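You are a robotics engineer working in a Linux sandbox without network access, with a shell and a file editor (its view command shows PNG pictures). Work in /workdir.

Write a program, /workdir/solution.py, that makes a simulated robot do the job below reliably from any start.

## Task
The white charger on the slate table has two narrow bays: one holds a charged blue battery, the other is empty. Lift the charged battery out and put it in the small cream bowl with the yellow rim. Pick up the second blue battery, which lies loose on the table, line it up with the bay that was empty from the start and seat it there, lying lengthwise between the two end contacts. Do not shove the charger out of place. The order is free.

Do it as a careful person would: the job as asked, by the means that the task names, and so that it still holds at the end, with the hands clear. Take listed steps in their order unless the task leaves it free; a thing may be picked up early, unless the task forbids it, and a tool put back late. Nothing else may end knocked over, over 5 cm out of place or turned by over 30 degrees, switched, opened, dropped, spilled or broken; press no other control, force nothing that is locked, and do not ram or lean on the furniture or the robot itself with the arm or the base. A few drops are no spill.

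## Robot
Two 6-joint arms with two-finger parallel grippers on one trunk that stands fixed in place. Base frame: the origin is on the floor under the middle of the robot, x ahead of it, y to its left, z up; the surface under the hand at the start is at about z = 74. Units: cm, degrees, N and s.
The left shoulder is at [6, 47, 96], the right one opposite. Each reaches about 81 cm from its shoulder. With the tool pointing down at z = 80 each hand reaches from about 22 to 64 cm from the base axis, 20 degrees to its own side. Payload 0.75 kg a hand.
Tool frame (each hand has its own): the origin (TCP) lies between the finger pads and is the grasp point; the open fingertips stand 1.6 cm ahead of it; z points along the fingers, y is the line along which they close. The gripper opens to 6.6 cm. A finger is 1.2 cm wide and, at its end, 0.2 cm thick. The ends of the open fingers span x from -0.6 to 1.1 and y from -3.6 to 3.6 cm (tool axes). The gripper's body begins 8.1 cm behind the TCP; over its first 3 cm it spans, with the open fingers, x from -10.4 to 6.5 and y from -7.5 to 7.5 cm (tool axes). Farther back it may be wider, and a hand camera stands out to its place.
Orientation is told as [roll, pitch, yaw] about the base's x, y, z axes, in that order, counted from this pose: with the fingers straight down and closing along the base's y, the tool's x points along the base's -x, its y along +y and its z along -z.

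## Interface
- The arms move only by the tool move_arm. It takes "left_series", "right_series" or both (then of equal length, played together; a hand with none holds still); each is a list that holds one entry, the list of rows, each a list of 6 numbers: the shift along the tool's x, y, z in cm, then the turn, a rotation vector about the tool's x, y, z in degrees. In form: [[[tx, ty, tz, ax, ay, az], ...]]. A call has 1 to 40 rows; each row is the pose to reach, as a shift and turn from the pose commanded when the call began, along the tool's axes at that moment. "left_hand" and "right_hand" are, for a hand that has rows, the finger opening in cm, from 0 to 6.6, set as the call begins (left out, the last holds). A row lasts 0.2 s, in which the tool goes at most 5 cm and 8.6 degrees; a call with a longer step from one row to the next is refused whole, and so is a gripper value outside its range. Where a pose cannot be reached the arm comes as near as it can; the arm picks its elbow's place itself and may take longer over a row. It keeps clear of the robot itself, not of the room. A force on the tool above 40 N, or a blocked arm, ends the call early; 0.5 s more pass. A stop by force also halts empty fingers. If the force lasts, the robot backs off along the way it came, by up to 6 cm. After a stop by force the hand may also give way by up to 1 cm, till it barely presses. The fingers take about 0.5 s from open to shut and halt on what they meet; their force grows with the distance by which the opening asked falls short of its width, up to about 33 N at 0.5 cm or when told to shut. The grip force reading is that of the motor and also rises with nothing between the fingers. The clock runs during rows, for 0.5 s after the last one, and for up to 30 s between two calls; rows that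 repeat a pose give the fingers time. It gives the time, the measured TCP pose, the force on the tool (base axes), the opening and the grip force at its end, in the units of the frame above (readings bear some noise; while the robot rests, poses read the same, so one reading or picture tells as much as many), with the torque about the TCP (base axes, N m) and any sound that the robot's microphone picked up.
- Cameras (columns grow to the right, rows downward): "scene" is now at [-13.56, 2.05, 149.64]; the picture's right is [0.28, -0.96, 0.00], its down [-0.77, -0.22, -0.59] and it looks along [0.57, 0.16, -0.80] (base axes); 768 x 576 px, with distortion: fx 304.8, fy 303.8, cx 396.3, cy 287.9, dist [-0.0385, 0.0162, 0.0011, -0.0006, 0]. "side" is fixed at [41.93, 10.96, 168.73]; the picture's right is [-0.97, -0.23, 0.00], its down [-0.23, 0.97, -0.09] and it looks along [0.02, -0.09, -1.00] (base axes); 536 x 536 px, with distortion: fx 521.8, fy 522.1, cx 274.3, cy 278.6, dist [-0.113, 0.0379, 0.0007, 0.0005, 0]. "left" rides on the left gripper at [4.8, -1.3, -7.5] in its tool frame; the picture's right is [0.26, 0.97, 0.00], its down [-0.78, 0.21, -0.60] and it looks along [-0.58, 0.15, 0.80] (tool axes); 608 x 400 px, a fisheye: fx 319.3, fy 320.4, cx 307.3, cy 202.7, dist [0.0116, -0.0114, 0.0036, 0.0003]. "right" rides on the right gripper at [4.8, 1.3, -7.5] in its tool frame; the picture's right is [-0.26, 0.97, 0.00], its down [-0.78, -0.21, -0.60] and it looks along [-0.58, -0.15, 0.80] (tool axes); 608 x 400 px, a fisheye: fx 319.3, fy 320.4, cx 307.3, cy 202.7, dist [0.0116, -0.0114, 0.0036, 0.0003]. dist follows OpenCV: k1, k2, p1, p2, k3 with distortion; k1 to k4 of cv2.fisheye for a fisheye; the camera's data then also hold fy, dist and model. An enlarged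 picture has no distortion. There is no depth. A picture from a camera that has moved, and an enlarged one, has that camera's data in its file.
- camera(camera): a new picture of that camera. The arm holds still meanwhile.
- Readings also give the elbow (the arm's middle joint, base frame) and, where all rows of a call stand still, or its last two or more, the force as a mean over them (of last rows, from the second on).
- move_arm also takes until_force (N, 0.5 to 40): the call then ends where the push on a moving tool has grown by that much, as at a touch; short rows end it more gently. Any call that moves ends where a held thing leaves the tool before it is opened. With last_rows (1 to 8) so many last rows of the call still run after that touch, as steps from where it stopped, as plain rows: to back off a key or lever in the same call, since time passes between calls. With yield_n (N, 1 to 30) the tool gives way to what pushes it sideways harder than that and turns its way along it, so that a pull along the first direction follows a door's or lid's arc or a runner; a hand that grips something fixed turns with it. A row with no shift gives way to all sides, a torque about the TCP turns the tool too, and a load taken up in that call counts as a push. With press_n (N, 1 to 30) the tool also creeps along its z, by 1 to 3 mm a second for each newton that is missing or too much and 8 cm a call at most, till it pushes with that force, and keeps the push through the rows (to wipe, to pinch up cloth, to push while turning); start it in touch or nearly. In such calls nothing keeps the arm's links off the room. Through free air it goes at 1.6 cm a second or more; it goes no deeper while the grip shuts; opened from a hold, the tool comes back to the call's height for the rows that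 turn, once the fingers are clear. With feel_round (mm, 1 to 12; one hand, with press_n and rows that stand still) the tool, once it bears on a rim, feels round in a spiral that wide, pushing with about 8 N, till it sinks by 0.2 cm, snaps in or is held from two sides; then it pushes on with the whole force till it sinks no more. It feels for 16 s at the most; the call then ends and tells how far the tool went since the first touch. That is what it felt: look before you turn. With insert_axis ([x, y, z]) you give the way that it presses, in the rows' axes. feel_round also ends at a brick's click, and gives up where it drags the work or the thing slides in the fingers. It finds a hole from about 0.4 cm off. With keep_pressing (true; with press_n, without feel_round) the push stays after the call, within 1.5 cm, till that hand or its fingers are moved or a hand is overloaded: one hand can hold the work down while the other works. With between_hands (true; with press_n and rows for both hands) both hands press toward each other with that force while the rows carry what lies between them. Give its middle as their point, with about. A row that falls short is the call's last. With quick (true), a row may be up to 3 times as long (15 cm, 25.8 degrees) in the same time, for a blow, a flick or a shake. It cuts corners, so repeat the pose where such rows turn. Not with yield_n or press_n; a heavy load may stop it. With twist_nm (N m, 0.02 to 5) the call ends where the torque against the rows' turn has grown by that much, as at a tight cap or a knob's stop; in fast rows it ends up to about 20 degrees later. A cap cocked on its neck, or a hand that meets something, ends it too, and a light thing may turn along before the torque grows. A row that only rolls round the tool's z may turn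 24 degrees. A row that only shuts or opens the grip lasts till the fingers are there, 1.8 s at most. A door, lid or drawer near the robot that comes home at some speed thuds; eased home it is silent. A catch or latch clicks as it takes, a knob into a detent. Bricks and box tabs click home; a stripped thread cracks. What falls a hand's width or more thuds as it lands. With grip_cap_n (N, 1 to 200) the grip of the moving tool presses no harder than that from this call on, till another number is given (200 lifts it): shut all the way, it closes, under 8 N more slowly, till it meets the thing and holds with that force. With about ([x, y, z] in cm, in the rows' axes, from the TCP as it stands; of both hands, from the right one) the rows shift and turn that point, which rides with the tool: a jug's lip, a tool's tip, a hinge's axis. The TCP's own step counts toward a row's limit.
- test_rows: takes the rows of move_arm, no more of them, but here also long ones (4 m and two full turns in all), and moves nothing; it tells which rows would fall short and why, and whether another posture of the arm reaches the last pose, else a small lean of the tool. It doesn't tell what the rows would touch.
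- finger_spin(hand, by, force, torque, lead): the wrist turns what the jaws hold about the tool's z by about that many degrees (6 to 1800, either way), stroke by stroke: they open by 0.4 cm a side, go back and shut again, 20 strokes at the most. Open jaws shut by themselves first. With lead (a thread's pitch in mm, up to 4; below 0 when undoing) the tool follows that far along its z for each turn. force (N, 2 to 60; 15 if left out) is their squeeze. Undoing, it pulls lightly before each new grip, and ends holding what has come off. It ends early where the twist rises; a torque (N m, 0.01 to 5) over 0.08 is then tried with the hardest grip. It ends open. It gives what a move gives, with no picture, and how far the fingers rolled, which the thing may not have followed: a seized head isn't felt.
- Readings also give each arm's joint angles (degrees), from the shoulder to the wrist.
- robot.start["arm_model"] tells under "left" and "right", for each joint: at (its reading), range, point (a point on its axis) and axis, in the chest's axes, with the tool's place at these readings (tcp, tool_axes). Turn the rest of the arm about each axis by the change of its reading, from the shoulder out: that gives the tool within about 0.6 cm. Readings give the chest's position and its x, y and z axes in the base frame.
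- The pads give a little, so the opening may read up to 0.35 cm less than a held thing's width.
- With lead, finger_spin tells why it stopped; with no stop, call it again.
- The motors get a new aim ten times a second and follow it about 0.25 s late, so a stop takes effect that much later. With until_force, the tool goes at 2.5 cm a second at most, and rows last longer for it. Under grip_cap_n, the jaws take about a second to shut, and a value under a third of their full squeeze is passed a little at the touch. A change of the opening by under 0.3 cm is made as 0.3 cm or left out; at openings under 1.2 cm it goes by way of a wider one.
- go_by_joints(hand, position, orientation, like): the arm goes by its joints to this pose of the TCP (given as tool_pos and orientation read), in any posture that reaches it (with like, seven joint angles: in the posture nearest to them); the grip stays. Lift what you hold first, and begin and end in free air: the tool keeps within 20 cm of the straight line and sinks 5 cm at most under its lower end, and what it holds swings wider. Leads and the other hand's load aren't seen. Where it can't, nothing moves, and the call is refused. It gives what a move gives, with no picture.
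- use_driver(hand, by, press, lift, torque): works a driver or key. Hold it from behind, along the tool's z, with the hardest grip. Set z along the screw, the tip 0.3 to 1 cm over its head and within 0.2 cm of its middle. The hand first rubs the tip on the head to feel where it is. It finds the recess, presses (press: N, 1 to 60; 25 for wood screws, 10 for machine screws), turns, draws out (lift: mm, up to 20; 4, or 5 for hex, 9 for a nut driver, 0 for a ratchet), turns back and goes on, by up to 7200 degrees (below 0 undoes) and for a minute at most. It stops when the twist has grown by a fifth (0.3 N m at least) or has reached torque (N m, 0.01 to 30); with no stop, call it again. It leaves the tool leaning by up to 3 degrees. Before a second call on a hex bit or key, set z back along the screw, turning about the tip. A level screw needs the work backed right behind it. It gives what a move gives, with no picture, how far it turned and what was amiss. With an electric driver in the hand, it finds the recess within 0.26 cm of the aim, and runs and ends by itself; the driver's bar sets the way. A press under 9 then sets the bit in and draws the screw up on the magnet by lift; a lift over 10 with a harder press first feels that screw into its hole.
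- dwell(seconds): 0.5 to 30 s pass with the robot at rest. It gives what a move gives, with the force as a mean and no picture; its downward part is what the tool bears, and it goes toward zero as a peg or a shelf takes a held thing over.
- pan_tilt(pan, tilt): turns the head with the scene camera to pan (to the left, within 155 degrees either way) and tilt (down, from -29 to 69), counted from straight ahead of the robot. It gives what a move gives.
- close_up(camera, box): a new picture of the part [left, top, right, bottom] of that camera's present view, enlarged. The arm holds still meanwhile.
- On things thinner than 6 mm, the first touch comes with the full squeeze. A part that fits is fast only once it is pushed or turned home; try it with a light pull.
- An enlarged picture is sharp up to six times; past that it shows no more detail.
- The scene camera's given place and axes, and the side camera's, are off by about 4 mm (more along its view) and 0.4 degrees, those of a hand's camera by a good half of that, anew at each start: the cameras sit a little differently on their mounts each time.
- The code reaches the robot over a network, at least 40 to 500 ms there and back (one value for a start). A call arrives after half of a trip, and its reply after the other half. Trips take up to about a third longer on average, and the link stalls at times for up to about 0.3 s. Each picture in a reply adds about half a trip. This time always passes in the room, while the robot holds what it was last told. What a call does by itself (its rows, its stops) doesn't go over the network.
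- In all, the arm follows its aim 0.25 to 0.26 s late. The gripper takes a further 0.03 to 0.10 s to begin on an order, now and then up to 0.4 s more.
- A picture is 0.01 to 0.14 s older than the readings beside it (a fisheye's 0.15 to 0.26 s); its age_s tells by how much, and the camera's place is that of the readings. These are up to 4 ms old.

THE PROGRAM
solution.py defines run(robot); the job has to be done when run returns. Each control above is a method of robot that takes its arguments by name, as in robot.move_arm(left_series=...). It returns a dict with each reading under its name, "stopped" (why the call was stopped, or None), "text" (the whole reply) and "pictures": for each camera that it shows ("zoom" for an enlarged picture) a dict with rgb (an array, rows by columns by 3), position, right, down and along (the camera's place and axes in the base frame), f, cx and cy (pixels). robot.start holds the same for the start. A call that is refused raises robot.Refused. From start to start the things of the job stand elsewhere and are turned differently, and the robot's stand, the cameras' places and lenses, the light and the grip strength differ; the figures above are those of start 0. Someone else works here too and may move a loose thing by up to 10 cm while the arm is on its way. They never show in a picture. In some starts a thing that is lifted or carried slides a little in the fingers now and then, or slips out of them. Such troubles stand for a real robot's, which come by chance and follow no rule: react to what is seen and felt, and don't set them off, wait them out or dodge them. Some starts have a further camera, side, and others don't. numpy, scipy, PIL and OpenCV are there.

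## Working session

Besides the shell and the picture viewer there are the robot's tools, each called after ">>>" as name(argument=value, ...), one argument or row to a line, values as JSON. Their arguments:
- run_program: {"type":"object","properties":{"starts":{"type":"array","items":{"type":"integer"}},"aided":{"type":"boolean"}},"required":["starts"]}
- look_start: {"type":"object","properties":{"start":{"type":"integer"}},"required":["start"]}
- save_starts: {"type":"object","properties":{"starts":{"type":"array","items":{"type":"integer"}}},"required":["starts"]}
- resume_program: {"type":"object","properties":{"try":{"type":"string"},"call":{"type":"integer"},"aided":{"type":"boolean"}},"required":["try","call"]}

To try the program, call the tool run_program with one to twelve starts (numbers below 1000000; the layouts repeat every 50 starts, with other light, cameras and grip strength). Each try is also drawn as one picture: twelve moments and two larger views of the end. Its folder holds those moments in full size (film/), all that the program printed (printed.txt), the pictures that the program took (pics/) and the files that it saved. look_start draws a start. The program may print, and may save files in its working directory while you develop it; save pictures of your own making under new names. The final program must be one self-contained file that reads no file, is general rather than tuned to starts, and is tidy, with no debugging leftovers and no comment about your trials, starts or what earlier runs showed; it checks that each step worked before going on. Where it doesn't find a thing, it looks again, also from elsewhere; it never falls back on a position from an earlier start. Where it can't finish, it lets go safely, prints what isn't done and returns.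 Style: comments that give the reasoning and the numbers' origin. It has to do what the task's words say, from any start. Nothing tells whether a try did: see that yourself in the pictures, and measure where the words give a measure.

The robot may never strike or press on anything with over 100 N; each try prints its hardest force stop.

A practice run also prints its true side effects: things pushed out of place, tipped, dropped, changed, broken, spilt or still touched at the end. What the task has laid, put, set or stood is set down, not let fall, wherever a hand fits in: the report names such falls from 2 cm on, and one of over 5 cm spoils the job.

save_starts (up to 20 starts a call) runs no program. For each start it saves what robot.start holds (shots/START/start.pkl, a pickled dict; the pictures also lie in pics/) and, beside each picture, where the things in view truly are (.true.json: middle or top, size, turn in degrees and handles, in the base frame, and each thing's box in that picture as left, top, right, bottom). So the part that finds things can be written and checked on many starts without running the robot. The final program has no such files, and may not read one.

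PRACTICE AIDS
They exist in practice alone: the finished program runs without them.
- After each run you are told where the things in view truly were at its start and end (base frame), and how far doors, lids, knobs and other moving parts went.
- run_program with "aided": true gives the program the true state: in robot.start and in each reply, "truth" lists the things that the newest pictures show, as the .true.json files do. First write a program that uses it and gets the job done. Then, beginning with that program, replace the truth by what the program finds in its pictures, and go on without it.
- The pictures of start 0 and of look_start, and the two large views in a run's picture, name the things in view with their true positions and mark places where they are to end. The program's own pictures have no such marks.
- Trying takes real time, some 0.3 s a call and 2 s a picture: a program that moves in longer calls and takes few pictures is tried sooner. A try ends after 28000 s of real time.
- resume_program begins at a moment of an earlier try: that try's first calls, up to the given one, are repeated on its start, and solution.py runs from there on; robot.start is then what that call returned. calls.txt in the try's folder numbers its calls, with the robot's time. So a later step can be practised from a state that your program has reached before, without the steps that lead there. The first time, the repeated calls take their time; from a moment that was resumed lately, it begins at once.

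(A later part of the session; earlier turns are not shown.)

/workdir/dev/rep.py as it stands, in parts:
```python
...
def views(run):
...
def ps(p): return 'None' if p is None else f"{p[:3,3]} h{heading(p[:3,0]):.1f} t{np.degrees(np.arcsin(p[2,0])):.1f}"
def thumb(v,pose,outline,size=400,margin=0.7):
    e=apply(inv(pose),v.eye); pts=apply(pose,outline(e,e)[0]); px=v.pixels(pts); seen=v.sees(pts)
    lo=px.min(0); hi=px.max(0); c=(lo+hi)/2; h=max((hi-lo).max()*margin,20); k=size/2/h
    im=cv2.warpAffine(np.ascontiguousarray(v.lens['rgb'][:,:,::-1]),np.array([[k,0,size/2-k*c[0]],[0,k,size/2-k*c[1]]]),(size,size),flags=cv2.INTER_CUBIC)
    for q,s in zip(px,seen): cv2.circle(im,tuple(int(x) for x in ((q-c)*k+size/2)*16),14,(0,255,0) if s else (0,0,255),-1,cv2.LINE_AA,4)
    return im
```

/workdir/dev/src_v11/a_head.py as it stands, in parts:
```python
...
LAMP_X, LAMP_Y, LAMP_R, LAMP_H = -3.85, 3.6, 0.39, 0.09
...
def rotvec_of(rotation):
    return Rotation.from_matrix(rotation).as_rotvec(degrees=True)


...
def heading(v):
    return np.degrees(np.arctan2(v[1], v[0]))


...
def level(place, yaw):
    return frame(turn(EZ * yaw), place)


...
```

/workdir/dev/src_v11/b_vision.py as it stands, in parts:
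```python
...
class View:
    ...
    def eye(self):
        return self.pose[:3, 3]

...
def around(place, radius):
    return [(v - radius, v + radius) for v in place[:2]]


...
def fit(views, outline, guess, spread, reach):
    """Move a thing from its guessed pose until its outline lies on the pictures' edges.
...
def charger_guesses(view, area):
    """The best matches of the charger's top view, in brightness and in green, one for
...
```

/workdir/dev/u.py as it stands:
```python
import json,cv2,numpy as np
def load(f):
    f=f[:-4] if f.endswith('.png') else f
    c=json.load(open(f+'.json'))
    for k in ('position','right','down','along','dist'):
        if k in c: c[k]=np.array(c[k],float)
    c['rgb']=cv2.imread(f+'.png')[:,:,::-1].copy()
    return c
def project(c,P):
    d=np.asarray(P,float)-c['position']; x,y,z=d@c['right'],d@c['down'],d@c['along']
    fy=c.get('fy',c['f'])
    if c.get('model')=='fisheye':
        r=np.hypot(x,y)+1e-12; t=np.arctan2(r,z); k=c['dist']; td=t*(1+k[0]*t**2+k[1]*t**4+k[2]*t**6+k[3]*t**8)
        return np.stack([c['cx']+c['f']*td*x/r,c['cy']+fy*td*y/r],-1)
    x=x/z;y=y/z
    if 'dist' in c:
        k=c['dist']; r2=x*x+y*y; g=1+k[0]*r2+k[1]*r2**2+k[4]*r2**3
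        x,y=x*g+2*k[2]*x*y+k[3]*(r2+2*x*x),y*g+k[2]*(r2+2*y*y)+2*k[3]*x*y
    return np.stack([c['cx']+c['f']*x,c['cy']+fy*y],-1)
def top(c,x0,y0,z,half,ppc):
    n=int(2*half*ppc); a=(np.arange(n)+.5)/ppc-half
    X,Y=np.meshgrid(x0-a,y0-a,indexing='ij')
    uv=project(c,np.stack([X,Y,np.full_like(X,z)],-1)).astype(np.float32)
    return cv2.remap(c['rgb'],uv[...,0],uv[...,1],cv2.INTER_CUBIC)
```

```bash
cd /workdir && grep -v truth runs/041_start75046/dev.txt | cut -c1-190 | head -150
```

```text
   1.3     fit#3 finger 97/102 [  33.82    9.27  101.75] h179.7 t0.4 moved [-0.02 -0.14  0.35  0.09 -0.07 -0.28]
   1.3     fit#4 finger 95/102 [ 35.01 -21.88  99.29] h-180.0 t0.5 moved [-0.21  0.13 -0.07  0.07  0.02 -0.02]
   1.3 SURVEY
   7.0   travel left to [  36.00   36.00  104.00] err [-0.04 -0.08 -0.20  0.16  0.11 -0.06] q [20 -7 99  0 88 20] 
  11.2   travel right to [ 36.00 -36.00 104.00] err [ 0.01 -0.02 -0.24 -0.20  0.52  0.14] q [20 -7 99  0 88 20] 
  12.1     fit#9 charger 168/170 [44.67 -5.10 75.97] h0.0 t0.4 moved [-0.13  0.10 -0.03 -0.13 -0.43  0.01]
  12.1     fit#9 charger 116/170 [37.06 -5.07 75.83] h179.5 t0.3 moved [-0.04  0.13 -0.17 -0.50  0.35 -0.48]
  12.1     fit#9 charger 30/170 [43.84 -7.14 75.97] h-43.6 t0.7 moved [-0.16 -0.34 -0.03  2.25 -2.99 -1.55]
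  12.1     fit#9 charger 31/170 [38.16 -2.61 76.06] h138.6 t-0.4 moved [-0.12 -0.96  0.06 -0.76  0.13  0.60]
  12.1     fit#9 charger 38/170 [43.75 -2.71 75.93] h43.2 t2.6 moved [-0.25  0.49 -0.07 -1.04 -4.45  1.16]
  12.1     fit#9 charger 32/170 [38.19 -7.55 76.00] h-139.3 t0.3 moved [-0.09  0.80 -0.00 -0.03  0.37 -1.28]
  12.1     fit#9 charger 116/170 [37.02 -5.07 75.90] h179.6 t0.4 moved [ 0.22  0.13 -0.10 -0.39  0.39 -0.42]
  12.1     fit#9 charger 167/170 [44.62 -5.09 76.03] h0.0 t0.4 moved [ 0.12  0.11  0.03 -0.08 -0.38  0.03]
  12.1     bowl#9 [ 37.75  16.50  74.00] h0.0 t0.0
  19.2   travel left to [ 46.57  11.68  93.82] err [ 0.04  0.00  0.10 -0.07 -0.15  0.12] q [ 30  25  81  33  60 -73] 
  19.2     fit#11 charger 34/170 [ 44.82 -10.22  75.96] h16.0 t-1.9 moved [ 0.17 -0.32 -0.04  0.52  2.22 -7.99]
  19.2     fit#11 charger 55/154 [ 37.63 -11.70  76.89] h-163.9 t-3.3 moved [  0.02   1.33   0.89 -10.72  -7.36  -8.20]
  19.2     fit#11 charger 22/170 [ 44.81 -12.29  75.87] h-11.9 t-2.9 moved [-0.24  0.40 -0.13 -2.89  3.75  6.17]
  19.2     fit#11 charger 22/195 [ 37.35 -10.58  76.10] h169.3 t-0.2 moved [-0.37 -0.26  0.10 -0.76 -0.01  7.28]
  19.2     fit#11 charger 114/148 [37.93 -7.62 79.76] h-175.2 t3.8 moved [ 0.48  5.48  3.76 -7.17  3.14 -0.95]
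  19.2     fit#11 charger 122/200 [45.11 -9.57 77.36] h4.9 t-4.3 moved [  0.00   2.72   1.36 -11.81   3.18  -0.68]
  19.2     fit#11 charger 22/170 [ 43.49 -11.05  76.16] h65.3 t-1.9 moved [ 0.44 -0.36  0.16 -2.37 -0.58 -0.67]
  19.2     fit#11 charger 19/164 [ 39.99 -18.16  76.01] h-116.4 t1.5 moved [ 0.08 -0.43  0.01 -1.28  0.82 -2.36]
  19.2     fit#12 charger 46/170 [ 44.71 -10.25  75.95] h16.1 t-0.2 moved [ 0.07 -0.35 -0.05  3.09  1.32 -7.87]
  19.2     fit#12 charger 80/152 [ 37.26 -11.71  76.76] h-169.9 t-0.9 moved [ -0.35   1.32   0.76 -12.66  -4.80 -13.98]
  19.2     fit#12 charger 42/170 [ 44.74 -12.56  75.67] h-10.2 t0.0 moved [ 0.10  0.14 -0.33 -2.18  0.52  7.75]
  19.2     fit#12 charger 37/194 [ 37.30 -10.45  76.20] h169.5 t0.6 moved [-0.02 -0.13  0.20 -0.48  0.78  7.46]
  19.2     fit#12 charger 115/150 [37.74 -8.78 78.88] h-174.6 t3.3 moved [ 0.29  3.52  2.88 -9.13  2.41 -0.38]
  19.2     fit#12 charger 140/200 [45.10 -9.42 77.44] h4.7 t-4.5 moved [ -0.00   2.07   1.44 -11.69   3.43  -0.82]
  19.2     fit#12 charger 32/170 [ 43.40 -11.11  76.14] h65.7 t-1.8 moved [ 0.36 -0.81  0.14 -1.82  0.32 -0.33]
  19.2     fit#12 charger 26/163 [ 39.97 -17.49  76.23] h-116.5 t1.7 moved [ 0.06 -0.16  0.23 -2.30 -0.90 -2.45]
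  19.2 TROUBLE Trouble('the charger is not where it was')
  19.2 SURVEY
  26.5   travel left to [  36.00   36.00  104.00] err [-0.01  0.06  0.04 -0.09 -0.01 -0.15] q [20 -7 99  0 88 20] 
  26.5     fit#14 charger 168/170 [44.67 -5.10 75.97] h0.0 t0.4 moved [-0.13  0.10 -0.03 -0.19 -0.42  0.02]
  26.5     fit#14 charger 116/170 [37.07 -5.08 75.83] h179.6 t0.4 moved [-0.03  0.12 -0.17 -0.51  0.36 -0.41]
  26.5     fit#14 charger 21/170 [43.91 -6.87 76.07] h-44.6 t-0.4 moved [-0.09 -0.07  0.07  1.19 -0.55 -2.65]
  26.5     fit#14 charger 31/170 [38.13 -2.62 76.08] h138.7 t-0.6 moved [-0.15 -0.97  0.08 -0.75 -0.13  0.65]
  26.5     fit#14 charger 37/170 [43.78 -2.73 75.87] h43.4 t2.3 moved [-0.22  0.47 -0.13 -1.36 -4.44  1.29]
  26.5     fit#14 charger 33/170 [38.18 -7.54 76.00] h-139.3 t0.2 moved [-0.10  0.81  0.00 -0.02  0.29 -1.29]
  26.5     fit#14 charger 116/170 [37.02 -5.07 75.90] h179.6 t0.4 moved [ 0.22  0.13 -0.10 -0.39  0.39 -0.36]
  26.5     fit#14 charger 168/170 [44.63 -5.09 76.02] h0.0 t0.4 moved [ 0.13  0.11  0.02 -0.15 -0.37  0.04]
  26.5     bowl#14 [ 37.75  16.50  74.00] h0.0 t0.0
  33.5   travel left to [ 46.56  11.68  93.82] err [ 0.24 -0.06  0.08 -0.04 -0.34  0.00] q [ 30  26  81  33  60 -73] 
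  33.5     fit#16 charger 33/170 [ 44.71 -10.32  75.87] h16.2 t-1.8 moved [ 0.07 -0.02 -0.13  0.12  1.98 -7.85]
  33.5     fit#16 charger 44/152 [ 37.51 -12.13  76.62] h-161.8 t-4.2 moved [ -0.10   1.30   0.62 -10.83  -8.67  -6.25]
  33.5     fit#16 charger 31/170 [ 44.77 -12.30  75.89] h-10.3 t0.1 moved [ 0.13  0.40 -0.11 -1.40  0.27  7.70]
  33.5     fit#16 charger 25/195 [ 37.30 -10.48  76.11] h169.0 t-1.1 moved [-0.03 -0.16  0.11 -0.95 -0.90  7.04]
  33.5     fit#16 charger 114/148 [37.90 -7.63 79.75] h-175.2 t3.8 moved [ 0.45  5.47  3.75 -7.20  3.13 -0.96]
  33.5     fit#16 charger 123/200 [45.05 -9.58 77.35] h4.9 t-4.3 moved [ -0.05   2.71   1.35 -11.87   3.20  -0.68]
  33.5     fit#16 charger 25/170 [ 43.37 -11.13  76.07] h65.9 t-2.2 moved [ 0.32 -0.43  0.07 -2.42 -0.09 -0.08]
  33.5     fit#16 charger 18/163 [ 40.11 -18.08  76.27] h-115.5 t1.0 moved [ 0.20 -0.35  0.27 -0.77  0.66 -1.54]
  33.5     fit#17 charger 45/170 [ 44.63 -10.33  75.88] h16.0 t-0.4 moved [-0.01 -0.44 -0.12  2.89  1.45 -7.97]
  33.5     fit#17 charger 80/151 [ 37.21 -11.65  76.80] h-170.0 t-0.8 moved [ -0.40   1.38   0.80 -12.62  -4.70 -13.99]
  33.5     fit#17 charger 115/149 [37.61 -9.46 78.39] h-174.2 t2.9 moved [  0.17   3.64   2.39 -10.28   1.86   0.06]
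  33.5     fit#17 charger 141/200 [45.05 -9.43 77.42] h4.8 t-4.5 moved [ -0.05   2.86   1.42 -11.74   3.44  -0.78]
  33.5     fit#17 charger 44/170 [ 44.80 -11.92  76.07] h-9.2 t-1.1 moved [ 0.15  0.77  0.07 -3.57  2.03  8.83]
  33.5     fit#17 charger 34/193 [ 37.27 -10.43  76.23] h169.0 t1.3 moved [-0.06 -0.11  0.23 -0.53  1.47  6.98]
  33.5     fit#17 charger 36/170 [ 43.34 -10.82  76.23] h65.9 t-2.5 moved [ 0.29 -0.53  0.23 -2.89 -0.45 -0.08]
  33.5     fit#17 charger 25/162 [ 39.91 -17.45  76.17] h-116.2 t0.3 moved [-0.00 -0.12  0.17 -1.40 -2.36 -2.18]
  33.5 TROUBLE Trouble('the charger is not where it was')
  33.5 SURVEY
  40.9   travel left to [  36.00   36.00  104.00] err [-0.01  0.04  0.01 -0.07 -0.23 -0.06] q [20 -7 99  0 88 20] 
  40.9     fit#19 charger 168/170 [44.68 -5.10 75.96] h-0.0 t0.4 moved [-0.12  0.10 -0.04 -0.21 -0.43 -0.00]
  40.9     fit#19 charger 117/170 [37.08 -5.07 75.81] h179.5 t0.3 moved [-0.02  0.13 -0.19 -0.61  0.30 -0.51]
  40.9     fit#19 charger 24/170 [43.85 -6.90 76.07] h-44.7 t-0.5 moved [-0.15 -0.10  0.07  2.23 -1.40 -2.73]
  40.9     fit#19 charger 31/170 [38.11 -2.62 76.08] h138.8 t-0.7 moved [-0.17 -0.97  0.08 -0.75 -0.27  0.78]
  40.9     fit#19 charger 40/170 [43.77 -2.71 75.90] h43.6 t2.6 moved [-0.23  0.49 -0.10 -0.65 -4.19  1.49]
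  40.9     fit#19 charger 32/170 [38.17 -7.55 76.00] h-139.3 t0.0 moved [-0.11  0.80 -0.00  0.15  0.14 -1.29]
  40.9     fit#19 charger 116/170 [37.03 -5.07 75.88] h179.6 t0.3 moved [ 0.23  0.13 -0.12 -0.48  0.31 -0.44]
  40.9     fit#19 charger 167/170 [44.63 -5.09 76.01] h0.0 t0.4 moved [ 0.13  0.11  0.01 -0.17 -0.38  0.02]
  40.9     bowl#19 [ 37.75  16.50  74.00] h0.0 t0.0
  47.3   travel left to [ 42.19  11.40  93.82] err [ 0.08  0.04  0.10  0.02 -0.08 -0.27] q [ 36  15  97  29  45 -56] 
  47.3     fit#21 charger 187/200 [45.59 -5.94 78.56] h5.3 t-4.8 moved [-0.26  4.35  2.56 -6.03  4.23 -0.48]
  47.3     fit#21 charger 105/181 [37.96 -6.95 78.80] h-174.5 t2.1 moved [-0.22  4.15  2.80 -6.39  1.51 -0.34]
  47.3     fit#21 charger 23/170 [44.63 -8.56 76.01] h45.4 t3.1 moved [-0.02 -0.26  0.01  1.93 -2.42 -2.65]
  47.3     fit#21 charger 16/161 [ 39.27 -13.96  75.65] h-134.1 t-3.5 moved [-0.22  0.06 -0.35  2.45 -2.47 -2.14]
  47.3     fit#21 charger 105/152 [37.97 -6.99 78.76] h-174.4 t2.0 moved [-0.68  4.50  2.76 -6.50  0.99 -6.30]
  47.3     fit#21 charger 187/200 [45.58 -5.94 78.56] h5.3 t-4.8 moved [-0.59  3.95  2.56 -6.25  3.91 -6.47]
  47.3     fit#21 charger 34/206 [43.15 -8.12 76.00] h94.8 t0.9 moved [-0.29 -0.22 -0.00  0.86  0.48  4.76]
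  47.3     fit#21 charger 43/193 [ 43.47 -16.21  75.53] h-89.9 t-2.0 moved [ 0.03 -0.61 -0.47  2.02  4.76  0.18]
  47.3   correct left by [-0.94  0.85 -2.56  5.80 -4.55 -5.51] off [ 1.07  0.27  0.13 -7.08  0.06 -2.01] shift [-0.67 -1.42 -0.06] 
  54.7   travel right to [ 50.85 -20.91  93.50] err [ 0.11 -0.13  0.01 -0.15 -0.35  0.05] q [ 17  32  71  34  78 -95] 
  54.7     fit#23 charger 170/170 [44.58 -4.41 77.15] h1.8 t1.0 moved [ 0.33 -0.92  1.15  2.50 -0.92  1.80]
  54.7     fit#23 charger 114/156 [36.86 -4.60 76.99] h-178.3 t-0.8 moved [ 0.31 -1.10  0.99  2.59 -0.72  1.75]
  54.7     fit#23 charger 24/170 [43.36 -4.90 76.52] h-39.2 t3.6 moved [-0.09 -0.21  0.52  0.83 -5.45  2.90]
  54.7     fit#23 charger 18/152 [ 37.19   0.35  75.92] h141.1 t2.3 moved [-0.53 -0.11 -0.08  1.81  1.54  3.12]
  54.7     fit#23 charger 114/156 [36.85 -4.59 76.98] h-178.3 t-0.7 moved [ 0.61 -1.09  0.98  2.61 -0.70  1.74]
  54.7     fit#23 charger 170/170 [44.57 -4.41 77.15] h1.8 t1.0 moved [ 0.63 -0.92  1.15  2.51 -0.92  1.80]
  54.7     fit#23 charger 16/170 [43.24 -1.63 75.93] h42.1 t-1.9 moved [-0.21 -0.14 -0.07 -1.48  1.29  0.10]
  54.7     fit#23 charger 15/200 [37.51 -6.79 75.96] h-137.2 t-0.0 moved [-0.21 -0.14 -0.04 -0.44 -0.41  0.79]
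  54.7   correct right by [ 0.07 -0.68 -1.15 -2.50  0.92 -1.80] off [ 0.22  0.08  0.08 -2.22 -0.06  2.91] shift [-0.17  0.38 -0.00] 
  54.7     cells#21 ['[47.37 -7.12 76.91] h176.0 t0.0 L0.90']
  54.7     fit#23 cell2 87/151 [47.76 -7.20 76.63] h179.7 t-0.4 moved [ 0.31  0.16 -0.08 -0.03 -0.39  3.70]
  54.7     fit#23 cell2 121/162 [46.24 -7.19 76.63] h-0.2 t-0.1 moved [ 0.09  0.08 -0.09  0.01  0.09  3.82]
  54.7     cells#23 ['[46.45 -7.31 76.91] h-4.0 t0.0 L0.97']
  54.7     fit#23 cell2 120/162 [46.24 -7.19 76.63] h-0.1 t-0.1 moved [-0.16 -0.09 -0.09  0.01  0.07  3.87]
  54.7     fit#23 cell2 87/151 [47.75 -7.20 76.63] h179.8 t-0.4 moved [ 0.05 -0.01 -0.08 -0.03 -0.42  3.80]
  54.7     cells#19 ['[ 45.75 -24.00  74.72] h-148.0 t0.0 L0.94', '[48.01 -7.47 74.72] h0.0 t0.0 L0.87']
  54.7   survey charger [44.64 -5.09 76.00] h-0.0 t0.0 bowl [ 37.75  16.50  74.00] h0.0 t0.0 charged [46.24 -7.19 76.63] h-0.2 t-0.1 loose [ 45.75 -24.00  74.72] h-148.0 t0.0 missing set() (
  54.7 CARRY charged
  54.7   plan cost 23.4 left grip axis [-0.82  0.00  0.57] pitch 35 roll -6 
  54.7   plan cost 3.0 right grip axis [-0.98  0.00  0.17] pitch 10 roll 0 
  64.4   travel left to [  36.00   36.00  104.00] err [ 0.06  0.03  0.03  0.22 -0.26  0.15] q [16 -7 98  7 88 19] 
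  64.4 PICK charged right [-0.98  0.00  0.17] pitch 10 roll 0 at [46.24 -7.19 76.63] h-0.2 t-0.1
  65.7   set_fingers right 1.9 -> 1.92 F 0.0 
  73.3   travel right to [45.31 -7.19 82.50] err [-0.17 -0.19 -0.27 -0.41  0.40  0.15] q [47 44 65 -6 65 48] 
  73.3     fit#27 charger 66/68 [44.68 -4.92 76.09] h-0.3 t-0.1 moved [ 0.04  0.18  0.09  0.10  0.08 -0.30]
  73.3   correct right by [-0.04 -0.18 -0.09 -0.10 -0.08  0.30] off [ 0.21  0.12  0.13 -2.33 -0.17  2.64] shift [-0.24  0.25 -0.03] 
  73.3     fit#27 cell 66/77 [46.27 -7.20 76.63] h0.3 t-0.1 moved [ 0.02 -0.00  0.00  0.00 -0.00  0.51]
  73.3     fit#27 cell 66/77 [46.27 -7.20 76.63] h0.3 t-0.1 moved [ 0.02 -0.00  0.00  0.00 -0.00  0.51]
  73.3     bowl#28 [ 37.75  16.50  74.00] h0.0 t0.0
  77.6   move right err [-0.01 -0.09  0.00 -0.29  0.28 -0.33] 
  77.6     fit#30 charger 50/50 [44.64 -5.12 76.00] h-0.0 t-0.1 moved [-0.01 -0.03 -0.00  0.20  0.10 -0.00]
  77.6   correct right by [ 0.01  0.03  0.00 -0.20 -0.10  0.00] off [ 0.25  0.12  0.12 -2.57 -0.07  2.76] shift [-0.24  0.33 -0.03] 
  77.6     fit#30 cell 78/85 [46.27 -7.17 76.63] h0.6 t-0.1 moved [-0.00  0.02  0.00  0.00  0.00  0.26]
  77.6     fit#30 cell 78/85 [46.27 -7.17 76.63] h0.6 t-0.1 moved [-0.00  0.02  0.00  0.00  0.00  0.26]
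  80.2   move right err [ 0.04  0.15 -0.01  0.35 -0.10 -0.05] 
  80.2     fit#32 charger 49/49 [44.66 -5.09 75.99] h0.0 t-0.1 moved [ 0.01  0.00 -0.01  0.01  0.09  0.04]
  80.2   correct right by [-0.01 -0.00  0.01 -0.01 -0.09 -0.04] off [ 0.27  0.11  0.12 -2.67 -0.10  2.85] shift [-0.28  0.32 -0.02] 
  80.2     fit#32 cell 75/84 [46.27 -7.18 76.63] h0.4 t-0.1 moved [ 0.01 -0.01 -0.00 -0.00  0.01 -0.16]
  80.2     fit#32 cell 75/84 [46.27 -7.18 76.63] h0.4 t-0.1 moved [ 0.01 -0.01 -0.00 -0.00  0.01 -0.16]
  82.4   inch right W err [-0.01 -0.01  0.00 -0.03 -0.26  0.16] dz 1.73 F [ 4.10  3.50 -1.80] 
  84.8   inch right S err [-0.05 -0.00  0.00 -0.07 -0.19  0.19] dz 0.20 F [-7.10 -7.50  4.40] 
  84.8     fit#35 charger 47/47 [44.62 -5.10 76.01] h-0.0 t-0.0 moved [-0.02 -0.00  0.01  0.19  0.00 -0.02]
  84.8   correct right by [ 0.02  0.00 -0.01 -0.19 -0.00  0.02] off [ 0.28  0.12  0.12 -2.80  0.03  2.89] shift [-0.25  0.38 -0.03] 
  84.8     fit#35 cell 61/84 [46.27 -7.17 76.63] h0.3 t-0.1 moved [-0.00  0.01  0.00 -0.00 -0.01 -0.16]
  84.8     fit#35 cell 61/84 [46.27 -7.17 76.63] h0.3 t-0.1 moved [-0.00  0.01  0.00 -0.00 -0.01 -0.16]
  86.4   set_fingers right 0 -> 1.28 F 33.4 
  89.0   inch right SW err [-0.05  0.02  0.06  0.34 -0.04 -0.14] dz 0.06 F [14.60 15.80 -6.30] 
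  89.0     fit#38 charger 47/47 [44.64 -5.05 76.01] h-0.1 t-0.0 moved [ 0.00  0.04  0.01  0.03  0.01 -0.11]
  89.0   correct right by [-0.00 -0.04 -0.01 -0.03 -0.01  0.11] off [ 0.27  0.12  0.12 -2.81  0.03  2.77] shift [-0.26  0.36 -0.03] 
  89.0     fit#38 cell 72/98 [46.27 -7.20 78.85] h0.5 t0.1 moved [ 0.02 -0.00 -0.03  0.00 -0.21  0.25]
  89.0     fit#38 cell 72/98 [46.27 -7.20 78.85] h0.5 t0.1 moved [ 0.02 -0.00 -0.03  0.00 -0.21  0.25]
  89.0   check_hold held [ 0.09 -0.00 -0.04] axis [-0.98 -0.00  0.18] open 1.28 
  89.0 LAY_DOWN charged right
  89.0     bowl#39 [ 37.75  16.50  74.00] h0.0 t0.0
  94.7   travel right to [34.64 -7.20 78.83] err [ 0.05 -0.03 -0.06  0.03 -0.22 -0.13] q [57 35 89 -8 50 61] 
  98.3   travel right to [ 30.10   0.00  76.49] err [-0.04  0.03 -0.02 -0.04  0.05 -0.32] q [66 45 76 -8 56 69] 
  98.3     fit#42 cell 77/98 [ 29.98   0.01  76.48] h-0.7 t0.1 moved [ 0.01 -0.02 -0.02 -0.00 -0.19 -0.41]
  98.3     fit#42 cell 77/98 [ 29.98   0.01  76.48] h-0.7 t0.1 moved [ 0.01 -0.02 -0.02 -0.00 -0.19 -0.41]
  98.3   check_hold held [ 0.08 -0.02 -0.02] axis [-0.99 -0.01  0.17] open 1.28 
 101.8   move right err [ 0.07 -0.02  0.17  0.06 -0.10 -0.15] 
 103.8   set_fingers right 2.23 -> 2.27 F 0.1 
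 107.6   inch right SW err [-0.15 -0.17 -0.13  0.01  0.36  0.05] dz -0.13 F [ 2.10  5.10 -7.80] 
 107.6     cells#46 ['[30.25 -0.02 74.68] h0.0 t0.0 L1.00']
 107.6     fit#46 cell 92/98 [30.14 -0.01 74.67] h0.1 t0.0 moved [-0.11  0.01 -0.01  0.00 -0.01  0.12]
 107.6     fit#46 cell 92/98 [30.14 -0.01 74.67] h0.1 t0.0 moved [-0.11  0.01 -0.01  0.00 -0.01  0.12]
 107.6     fit#46 cell 57/98 [31.44 -0.00 74.69] h-179.8 t-0.0 moved [-0.11  0.02  0.00  0.00 -0.00  0.22]
 107.6 CARRY charged
```

```bash
cd /workdir && awk '/CARRY/{p=1} p' runs/041_start72041/dev.txt | cut -c1-200 | head -50; grep truth runs/041_start72041/dev.txt | sed 's/truth.*rger//' | uniq -f1
```

```text
  25.3 CARRY charged
  25.3   plan cost 9.4 right grip axis [-0.94  0.00  0.34] pitch 20 roll 2 
  25.3   plan cost 4.8 right grip axis [-0.87  0.00  0.50] pitch 30 roll 0 
  38.4   travel left to [  36.00   36.00  104.00] err [-0.07  0.01  0.08  0.15 -0.26  0.18] q [19 -7 98  1 90 20] 
  38.4 PICK charged right [-0.87  0.00  0.50] pitch 30 roll 0 at [51.33 -2.07 76.63] h0.2 t-0.5
  39.5   set_fingers right 1.9 -> 1.92 F 0.0 
  47.3   travel right to [48.67 -2.08 81.97] err [-0.09 -0.06 -0.12 -0.05  0.29 -0.05] q [ 53  49  62 -25  54  68] 
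  47.3       truth [([51.3, -2.1, 76.7], -90.0, 9), ([51.5, -14.7, 74.7], -103.0, 0)] [('bowl', [34.2, 11.7]), ('rger', [49.7, 0.0])]
  47.3     fit#17 charger 72/74 [49.98 -0.17 75.87] h-0.3 t-0.4 moved [ 0.25 -0.22 -0.13 -0.36  0.36 -0.21]
  47.3   correct right by [-0.25  0.22  0.13  0.36 -0.36  0.21] off [ 0.80  0.09  0.02 -3.88  0.32 -0.92] shift [-0.18  0.70 -0.01] 
  47.3     fit#17 cell 68/83 [51.33 -2.02 76.63] h0.9 t-0.5 moved [ 0.00  0.05  0.00  0.01 -0.01  0.66]
  47.3     fit#17 cell 68/83 [51.33 -2.02 76.63] h0.9 t-0.5 moved [ 0.00  0.05  0.00  0.01 -0.01  0.66]
  47.3       truth [([51.3, -2.1, 76.7], -90.0, 9), ([51.5, -14.7, 74.7], -103.0, 0)] [('bowl', [34.2, 11.7]), ('rger', [49.7, 0.0])]
  47.3     bowl#18 [ 34.00  11.75  74.00] h0.0 t0.0
  51.9   move right err [ 0.01  0.13  0.17  0.49 -0.03 -0.06] 
  51.9       truth [([51.3, -2.1, 76.7], -90.0, 9), ([51.5, -14.7, 74.7], -103.0, 0)] [('bowl', [34.2, 11.7]), ('rger', [49.7, 0.0])]
  51.9     fit#20 charger 56/56 [ 49.72   0.03  76.05] h0.1 t0.0 moved [-0.01 -0.02  0.05 -0.17 -0.02  0.14]
  51.9   correct right by [ 0.01  0.02 -0.05  0.17  0.02 -0.14] off [ 0.78  0.12  0.03 -3.84  0.20 -0.74] shift [-0.18  0.68 -0.02] 
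  51.9     fit#20 cell 53/73 [51.34 -2.07 76.63] h-0.2 t-0.5 moved [ 0.01 -0.05 -0.00 -0.01 -0.02 -1.13]
  51.9     fit#20 cell 53/73 [51.34 -2.07 76.63] h-0.2 t-0.5 moved [ 0.01 -0.05 -0.00 -0.01 -0.02 -1.13]
  54.6   move right err [-0.00  0.11  0.03 -0.00 -0.03 -0.11] 
  54.6       truth [([51.3, -2.1, 76.7], -90.0, 9), ([51.5, -14.7, 74.7], -103.0, 0)] [('bowl', [34.2, 11.7]), ('rger', [49.7, 0.0])]
  54.6     fit#22 charger 48/54 [ 49.72   0.06  75.99] h-0.2 t-0.1 moved [-0.01  0.01 -0.01 -0.15  0.07 -0.07]
  54.6   correct right by [ 0.01 -0.01  0.01  0.15 -0.07  0.07] off [ 0.77  0.13  0.04 -3.84  0.01 -0.74] shift [-0.21  0.61 -0.03] 
  54.6     fit#22 cell 70/84 [51.33 -2.04 76.63] h0.5 t-0.5 moved [-0.01  0.02  0.00  0.01 -0.02  0.70]
  54.6     fit#22 cell 70/84 [51.33 -2.04 76.63] h0.5 t-0.5 moved [-0.01  0.02  0.00  0.01 -0.02  0.70]
  57.5   inch right S err [-0.12 -0.04  0.00 -0.08 -0.09 -0.79] dz 0.20 F [-15.20 -18.30   6.80] 
  57.5       truth [([51.3, -2.1, 76.7], -90.0, 9), ([51.5, -14.7, 74.7], -103.0, 0)] [('bowl', [34.2, 11.7]), ('rger', [49.7, 0.0])]
  57.5     fit#24 charger 56/56 [ 49.75   0.02  75.98] h-0.0 t0.1 moved [ 0.02 -0.02 -0.02  0.22 -0.11  0.07]
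  57.5   correct right by [-0.02  0.02  0.02 -0.22  0.11 -0.07] off [ 0.79  0.10  0.02 -3.81  0.31 -0.79] shift [-0.18  0.70 -0.01] 
  57.5     fit#24 cell 54/84 [51.33 -2.05 76.63] h-0.1 t-0.4 moved [ 0.00 -0.00 -0.00 -0.00 -0.02 -0.57]
  57.5     fit#24 cell 54/84 [51.33 -2.05 76.63] h-0.1 t-0.4 moved [ 0.00 -0.00 -0.00 -0.00 -0.02 -0.57]
  59.2   set_fingers right 0 -> 1.27 F 33.7 
  61.8   inch right SW err [-0.13 -0.12  0.08 -0.02  0.26 -0.38] dz 0.08 F [ 4.40  4.70 -7.60] 
  61.8       truth [([51.1, -2.2, 79.0], -90.0, 9), ([51.5, -14.7, 74.7], -103.0, 0)] [('bowl', [34.2, 11.7]), ('rger', [49.7, 0.0])]
  61.8     fit#27 charger 53/54 [ 49.71   0.05  76.04] h-0.2 t-0.0 moved [-0.02  0.01  0.04 -0.14  0.03 -0.10]
  61.8   correct right by [ 0.02 -0.01 -0.04  0.14 -0.03  0.10] off [ 0.77  0.13  0.04 -3.77  0.09 -0.84] shift [-0.19  0.64 -0.03] 
  61.8     fit#27 cell 71/87 [51.34 -2.15 78.81] h-0.1 t0.2 moved [ 0.11 -0.02 -0.06 -0.00 -0.82  0.28]
  61.8     fit#27 cell 71/87 [51.34 -2.15 78.81] h-0.1 t0.2 moved [ 0.11 -0.02 -0.06 -0.00 -0.82  0.28]
  61.8   check_hold held [ 0.17 -0.02  0.14] axis [-0.87  0.01  0.49] open 1.27 
  61.8 LAY_DOWN charged right
  61.8       truth [([51.2, -2.2, 79.0], -90.0, 9), ([51.5, -14.7, 74.7], -103.0, 0)] [('bowl', [34.2, 11.7]), ('rger', [49.7, 0.0])]
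  61.8     bowl#28 [ 34.00  11.75  74.00] h0.0 t0.0
  67.3   travel right to [39.71 -2.11 79.02] err [ 0.10 -0.01  0.20  0.11  0.00  0.03] q [ 61  43  79 -31  49  85] 
  83.8   travel right to [29.92 -1.98 76.72] err [-0.03 -0.05 -0.04  0.06 -0.33 -0.06] q [  49   47   76   35   66 -114] 
  83.8       truth [([30.0, -2.3, 76.7], 60.0, 8), ([51.5, -14.7, 74.7], -103.0, 0)] [('bowl', [34.2, 11.7]), ('rger', [49.7, 0.0])]
  83.8     fit#32 cell 73/89 [30.00 -2.06 76.50] h149.7 t-0.4 moved [ 0.03 -0.01  0.02 -0.06 -0.11 -0.22]
  83.8     fit#32 cell 73/89 [30.00 -2.06 76.50] h149.7 t-0.4 moved [ 0.03 -0.01  0.02 -0.06 -0.11 -0.22]
  83.8   check_hold held [ 0.19 -0.03  0.11] axis [-0.87  0.01  0.49] open 1.27 
  87.2   move right err [ 0.05  0.02  0.01 -0.04 -0.26 -0.18] 
   1.4       ', [49.7, 0.0])]
  11.8       truth [([51.3, -2.1, 76.7], -90.0, 9), ([51.5, -14.7, 74.7], -103.0, 0)] [('bowl', [34.2, 11.7])]
  18.6       ', [49.7, 0.0])]
 233.2       truth [([34.3, 11.8, 75.2], -69.0, 8), ([51.1, 1.8, 76.7], -89.0, 27)] [('bowl', [34.2, 11.7])]
 240.0       ', [49.6, -0.5])]
```

```bash
cd /workdir && awk '/SEAT/{p=1} p' runs/041_start72041/dev.txt | sed 's/(\[34.3, 11.8, 75.2\], -69.0, [0-9]*), //' | cut -c1-180 | uniq | head -75; grep -n "PICK loose" runs/041_start72041/dev.txt
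```

```text
 187.4 SEAT loose right
 191.5   travel right to [ 39.77 -14.76  76.65] err [-0.00  0.15  0.16  0.42 -0.02 -0.04] q [ 54  33 105 -42  39 105] 
 196.0   travel right to [ 39.79   2.35  79.16] err [-0.07  0.11 -0.05 -0.08  0.24 -0.09] q [ 61  43  80 -32  35  93] 
 200.7   travel right to [ 51.44   2.33  79.16] err [-0.05 -0.07 -0.11 -0.07  0.11 -0.38] q [ 51  56  55 -18  41  70] 
 206.7   travel left to [ 51.75  16.65  93.51] err [ 0.07  0.14 -0.03  0.35 -0.18  0.08] q [ 22  31  72  34  68 -78] 
 206.7       truth [([51.1, 2.1, 79.4], -91.0, 15)] [('bowl', [34.2, 11.7]), ('rger', [49.7, 0.0])]
 206.7     fit#79 charger 171/179 [ 49.72   0.04  76.02] h-0.1 t-0.2 moved [-0.01 -0.01  0.02 -0.15  0.18  0.02]
 206.7   correct left by [ 0.01  0.01 -0.02  0.15 -0.18 -0.02] off [ 0.26 -0.10 -0.02 -1.22 -1.46 -0.61] shift [-0.41 -0.19 -0.00] 
 206.7       truth [([51.1, 2.1, 79.4], -91.0, 15)] [('bowl', [34.2, 11.7]), ('rger', [49.7, 0.0])]
 206.7     fit#80 charger 99/100 [49.77 -0.02 75.96] h-0.1 t-0.1 moved [ 0.04 -0.06 -0.04  0.31  0.12  0.02]
 206.7   correct right by [-0.04  0.06  0.04 -0.31 -0.12 -0.02] off [ 0.85  0.11  0.02 -4.12  0.36 -0.68] shift [-0.22  0.77 -0.02] 
 206.7     fit#80 cell 65/98 [ 51.27   2.26  79.31] h-0.5 t0.2 moved [ 0.02  0.02 -0.01 -0.00 -0.10  0.10]
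 206.7   check_hold held [-0.01 -0.01 -0.29] axis [-0.87  0.01  0.50] open 1.25 
 206.7     fit#79 cell2 101/150 [ 51.18   2.27  79.45] h0.1 t2.3 moved [-0.09  0.01  0.14 -0.02 -2.01  0.55]
 206.7     fit#79 cell2 102/149 [ 51.18   2.27  79.45] h0.1 t2.2 moved [-0.07  0.03  0.13 -0.02 -2.08  0.66]
 206.7   watch in bay frame [-0.10  0.03  2.74] h0.2 t2.2 held [ 0.00  0.04 -0.45] [-0.88  0.02  0.47] 
 210.1   move right err [-0.14 -0.01  0.03 -0.20 -0.00 -0.00] 
 211.8   inch right W err [-0.03 -0.01  0.00 -0.13 -0.29 -0.02] dz 1.44 F [ 4.70  5.00 -1.80] 
 211.8       truth [([51.4, 2.4, 79.0], -91.0, 17)] [('bowl', [34.2, 11.7]), ('rger', [49.7, 0.0])]
 211.8     fit#83 charger 168/178 [ 49.73   0.04  76.03] h-0.0 t-0.0 moved [ 0.01 -0.00  0.03 -0.03  0.01  0.08]
 211.8   correct left by [-0.01  0.00 -0.03  0.03 -0.01 -0.08] off [ 0.27 -0.08 -0.02 -1.25 -1.45 -0.67] shift [-0.38 -0.20 -0.01] 
 211.8       truth [([51.4, 2.4, 79.0], -91.0, 17)] [('bowl', [34.2, 11.7]), ('rger', [49.7, 0.0])]
 211.8     fit#84 charger 98/99 [ 49.72   0.02  76.00] h-0.1 t0.0 moved [-0.01 -0.02  0.00 -0.01 -0.02 -0.01]
 211.8   correct right by [ 0.01  0.02 -0.00  0.01  0.02  0.01] off [ 0.85  0.11  0.02 -4.07  0.35 -0.72] shift [-0.20  0.78 -0.02] 
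 211.8     fit#84 cell 63/98 [ 51.57   2.52  78.90] h-0.6 t-1.1 moved [ 0.08 -0.02 -0.14  0.01  2.12 -0.49]
 211.8   check_hold held [-0.00 -0.02 -0.29] axis [-0.87  0.00  0.50] open 1.25 
 211.8     fit#83 cell2 98/156 [ 51.48   2.52  78.99] h-0.2 t-0.7 moved [-0.09 -0.00  0.09  0.00 -0.35  0.34]
 211.8     fit#83 cell2 99/155 [ 51.49   2.52  78.99] h-0.2 t-0.6 moved [-0.01 -0.02 -0.05  0.00  1.69 -0.11]
 211.8   watch in bay frame [ 0.20  0.28  2.28] h-0.1 t-0.6 held [ 0.03  0.00 -0.41] [-0.87  0.01  0.49] 
 215.1   inch right S err [-0.11 -0.04  0.00  0.27  1.58 -0.25] dz -0.26 F [-15.30 -18.00   3.40] 
 215.1       truth [([51.0, 2.0, 77.3], -92.0, 16)] [('bowl', [34.2, 11.7]), ('rger', [49.7, 0.0])]
 215.1     fit#86 charger 142/157 [ 49.73   0.04  76.00] h-0.2 t-0.1 moved [-0.00  0.00 -0.00 -0.10  0.13 -0.07]
 215.1   correct left by [ 0.00 -0.00  0.00  0.10 -0.13  0.07] off [ 0.31 -0.13 -0.03 -1.40 -1.55 -0.56] shift [-0.47 -0.23  0.00] 
 215.1       truth [([51.0, 2.0, 77.3], -92.0, 16)] [('bowl', [34.2, 11.7]), ('rger', [49.7, 0.0])]
 215.1     fit#87 charger 100/105 [ 49.72   0.05  76.00] h0.1 t0.1 moved [-0.01  0.01  0.00  0.16 -0.08  0.17]
 215.1   correct right by [ 0.01 -0.01 -0.00 -0.16  0.08 -0.17] off [ 0.85  0.11  0.01 -4.16  0.59 -0.57] shift [-0.17  0.85 -0.02] 
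 215.1     fit#87 cell 45/83 [ 51.18   2.11  77.18] h-0.8 t-2.4 moved [ 0.04 -0.00 -0.06 -0.01  0.51 -0.29]
 215.1   check_hold held [ 0.02 -0.01 -0.34] axis [-0.87  0.01  0.50] open 1.25 
 215.1     fit#86 cell2 74/135 [ 51.12   2.12  77.27] h-0.8 t-1.3 moved [-0.06  0.01  0.08 -0.01 -1.10  0.03]
 215.1     fit#86 cell2 74/135 [ 51.12   2.12  77.27] h-0.7 t-1.3 moved [-0.02  0.01  0.02 -0.01 -0.60 -0.25]
 215.1   watch in bay frame [-0.16 -0.12  0.55] h-0.7 t-1.3 held [ 0.04  0.01 -0.44] [-0.88  0.01  0.48] 
 217.6   set_fingers right 2.23 -> 2.24 F 0.0 
 221.1   inch right SW err [-0.02  0.08  0.58  0.52 -0.26 -0.05] dz 0.58 F [14.70 17.30 -6.80] 
 221.1 SURVEY
 226.8   travel left to [  36.00   36.00  104.00] err [-0.06  0.09  0.06  0.09 -0.09 -0.04] q [19 -6 98  1 90 20] 
 233.2   travel right to [ 36.00 -36.00 104.00] err [ 0.05  0.01  0.18  0.17 -0.42  0.06] q [18 -8 99  4 88 19] 
 233.2       truth [([51.1, 1.8, 76.7], -89.0, 27)] [('bowl', [34.2, 11.7])]
 233.2     fit#92 charger 201/206 [50.43 -0.43 75.14] h-0.4 t0.9 moved [ 0.83 -0.03 -0.86 -0.04 -0.94 -0.36]
 233.2     fit#92 charger 137/206 [42.51 -0.33 75.50] h179.0 t2.0 moved [ 0.61  0.07 -0.50 -0.68  2.04 -0.99]
 233.2     fit#92 charger 38/170 [48.72 -2.45 76.20] h-39.0 t0.8 moved [-0.08 -0.05  0.20  0.90 -1.85  2.96]
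 233.2     fit#92 charger 36/170 [ 42.69   2.13  76.01] h141.0 t-3.5 moved [-0.39 -0.62  0.01 -2.94 -2.11  2.93]
 233.2     fit#92 charger 42/170 [ 48.88   2.06  76.26] h40.8 t0.8 moved [-0.32  0.46  0.26 -0.01 -1.11 -1.17]
 233.2     fit#92 charger 39/170 [43.00 -2.87 76.12] h-139.7 t-2.7 moved [-0.48  0.68  0.12  0.54 -3.07 -1.73]
 233.2     fit#92 charger 111/206 [50.72 -0.49 75.11] h179.7 t0.9 moved [ 1.12 -0.09 -0.89  2.55  0.85 -0.31]
 233.2     fit#92 charger 40/206 [58.19 -0.56 75.26] h0.1 t0.7 moved [ 0.89 -0.16 -0.74  6.17 -0.67  0.13]
 233.2     bowl#92 [ 34.00  11.75  74.00] h0.0 t0.0
 240.0   travel left to [ 51.80  16.17  93.51] err [ 0.04  0.12 -0.00  0.27 -0.04 -0.08] q [ 22  32  71  34  69 -78] 
 240.0       truth [([51.1, 1.8, 76.7], -89.0, 27)] [('bowl', [34.2, 11.7]), ('rger', [49.6, -0.5])]
 240.0     fit#94 charger 198/198 [49.66 -0.41 75.98] h-0.5 t0.1 moved [-0.04  0.02 -0.02  0.10 -0.10 -0.10]
 240.0   correct left by [ 0.04 -0.02  0.02 -0.10  0.10  0.10] off [ 0.28 -0.10 -0.02 -1.27 -1.55 -0.52] shift [-0.43 -0.21 -0.01] 
 246.4   travel right to [ 51.57 -17.54  93.77] err [-0.03 -0.02 -0.03 -0.33 -0.18 -0.07] q [ 20  29  75  37  66 -79] 
 246.4       truth [([51.1, 1.8, 76.7], -89.0, 27)] [('bowl', [34.2, 11.7]), ('rger', [49.6, -0.5])]
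 246.4     fit#96 charger 196/197 [49.53 -0.42 75.78] h-0.5 t0.0 moved [-0.17  0.01 -0.22 -0.39 -0.00 -0.16]
 246.4   correct right by [ 0.17 -0.01  0.22  0.39  0.00  0.16] off [ 0.70  0.11 -0.03 -3.71  0.71 -0.98] shift [ 0.04  0.71 -0.01] 
 246.4     cells#94 ['[ 52.51   2.04  76.91] h180.0 t0.0 L0.98']
 246.4     fit#96 cell2 100/142 [ 52.45   1.82  76.64] h-179.1 t0.0 moved [-0.07 -0.01 -0.07  0.00  0.02  0.91]
 246.4     fit#96 cell2 127/140 [ 51.15   1.80  76.65] h1.0 t-0.1 moved [-0.07 -0.03 -0.07 -0.00  0.11  0.95]
 246.4     cells#96 ['[ 51.18   1.57  76.91] h0.0 t0.0 L1.00']
 246.4     fit#96 cell2 127/140 [ 51.15   1.80  76.65] h1.0 t-0.1 moved [-0.03 -0.02 -0.07 -0.00  0.11  0.95]
 246.4     fit#96 cell2 100/142 [ 52.45   1.82  76.64] h-179.1 t0.0 moved [-0.03 -0.00 -0.07  0.00  0.02  0.91]
 246.4     cells#92 ['[ 52.84   1.94  74.72] h0.0 t0.0 L0.85', '[ 34.53  11.78  74.72] h24.0 t0.0 L0.50']
 246.4   survey charger [49.70 -0.43 76.00] h-0.4 t0.0 bowl [ 34.00  11.75  74.00] h0.0 t0.0 charged [ 34.21  11.70  75.22] h24.0 t0.0 loose [ 51.15   1.80  76.65] h1.0 t-0.1 missi
 253.3   travel left to [  36.00   36.00  104.00] err [ 0.03  0.02  0.06 -0.02 -0.33 -0.16] q [19 -6 98  1 90 20] 
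 259.1   travel right to [ 36.00 -36.00 104.00] err [-0.09 -0.20  0.06 -0.20 -0.12 -0.16] q [ 18  -8 100   4  88  20] 
163: 166.9 PICK loose right [-0.87  0.00  0.50] pitch 30 roll 0 at [ 51.69 -14.62  74.72] h-12.0 t0.0
```

```bash
cd /workdir && cat > /tmp/tc.py <<'E'
exec(open('dev/rep.py').read())
V=views('runs/041_start75046'); ims=[]
for n in (11,12,17,21):
    v=V[n]
    if n==21: v.pose=V[21].pose
    area=around(np.array([44.6,-5.1]),20)
    fits=[fit([v],charger_outline,g@w,[1,1,1,4,4,4],1.0) for g in charger_guesses(v,area) for w in (np.eye(4),level([2*LAMP_X,0,0],180))]
    fits=[f for f in fits if abs(heading(f[0][:3,0]))<40]
    p,h,s=max(fits,key=lambda f:f[1]); print(n,h,s,ps(p),rotvec_of(p[:3,:3])); ims.append(thumb(v,p,charger_outline))
    for k in range(3):
        p,h,s=fit([v],charger_outline,p,[1,1,1,4,4,4],1.0); print('   ',h,s,ps(p),rotvec_of(p[:3,:3]))
    ims.append(thumb(v,p,charger_outline))
cv2.imwrite('/tmp/a.png',np.vstack([np.hstack(ims[0::2]),np.hstack(ims[1::2])]))
E
python3 /tmp/tc.py
```

```text
11 124 200 [45.11 -9.56 77.37] h4.9 t-4.3 [-11.61   3.80   5.29]
    200 200 [45.63 -6.69 79.43] h4.6 t-4.3 [-6.47  4.00  4.86]
    200 200 [45.63 -6.68 79.43] h4.6 t-4.3 [-6.46  4.01  4.86]
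    200 200 [45.63 -6.68 79.43] h4.6 t-4.3 [-6.46  4.01  4.86]
12 140 200 [45.10 -9.42 77.44] h4.7 t-4.5 [-11.49   4.04   5.16]
    199 200 [45.59 -6.66 79.42] h4.6 t-4.3 [-6.47  4.00  4.83]
    199 200 [45.59 -6.65 79.43] h4.6 t-4.3 [-6.44  4.01  4.82]
    199 200 [45.59 -6.65 79.43] h4.6 t-4.3 [-6.44  4.01  4.82]
17 141 200 [45.05 -9.43 77.42] h4.8 t-4.5 [-11.55   4.05   5.20]
    198 200 [45.57 -6.65 79.42] h4.6 t-4.3 [-6.43  4.00  4.80]
    198 200 [45.57 -6.64 79.43] h4.6 t-4.3 [-6.40  4.01  4.80]
    198 200 [45.57 -6.64 79.43] h4.6 t-4.3 [-6.40  4.01  4.80]
21 185 198 [44.64 -5.08 76.01] h-0.0 t-0.1 [-0.00  0.06 -0.00]
    155 168 [44.64 -5.08 76.01] h-0.0 t-0.1 [-0.00  0.06 -0.01]
    155 168 [44.64 -5.08 76.01] h-0.0 t-0.1 [-0.00  0.06 -0.01]
    155 168 [44.64 -5.08 76.01] h-0.0 t-0.1 [-0.00  0.06 -0.01]
```

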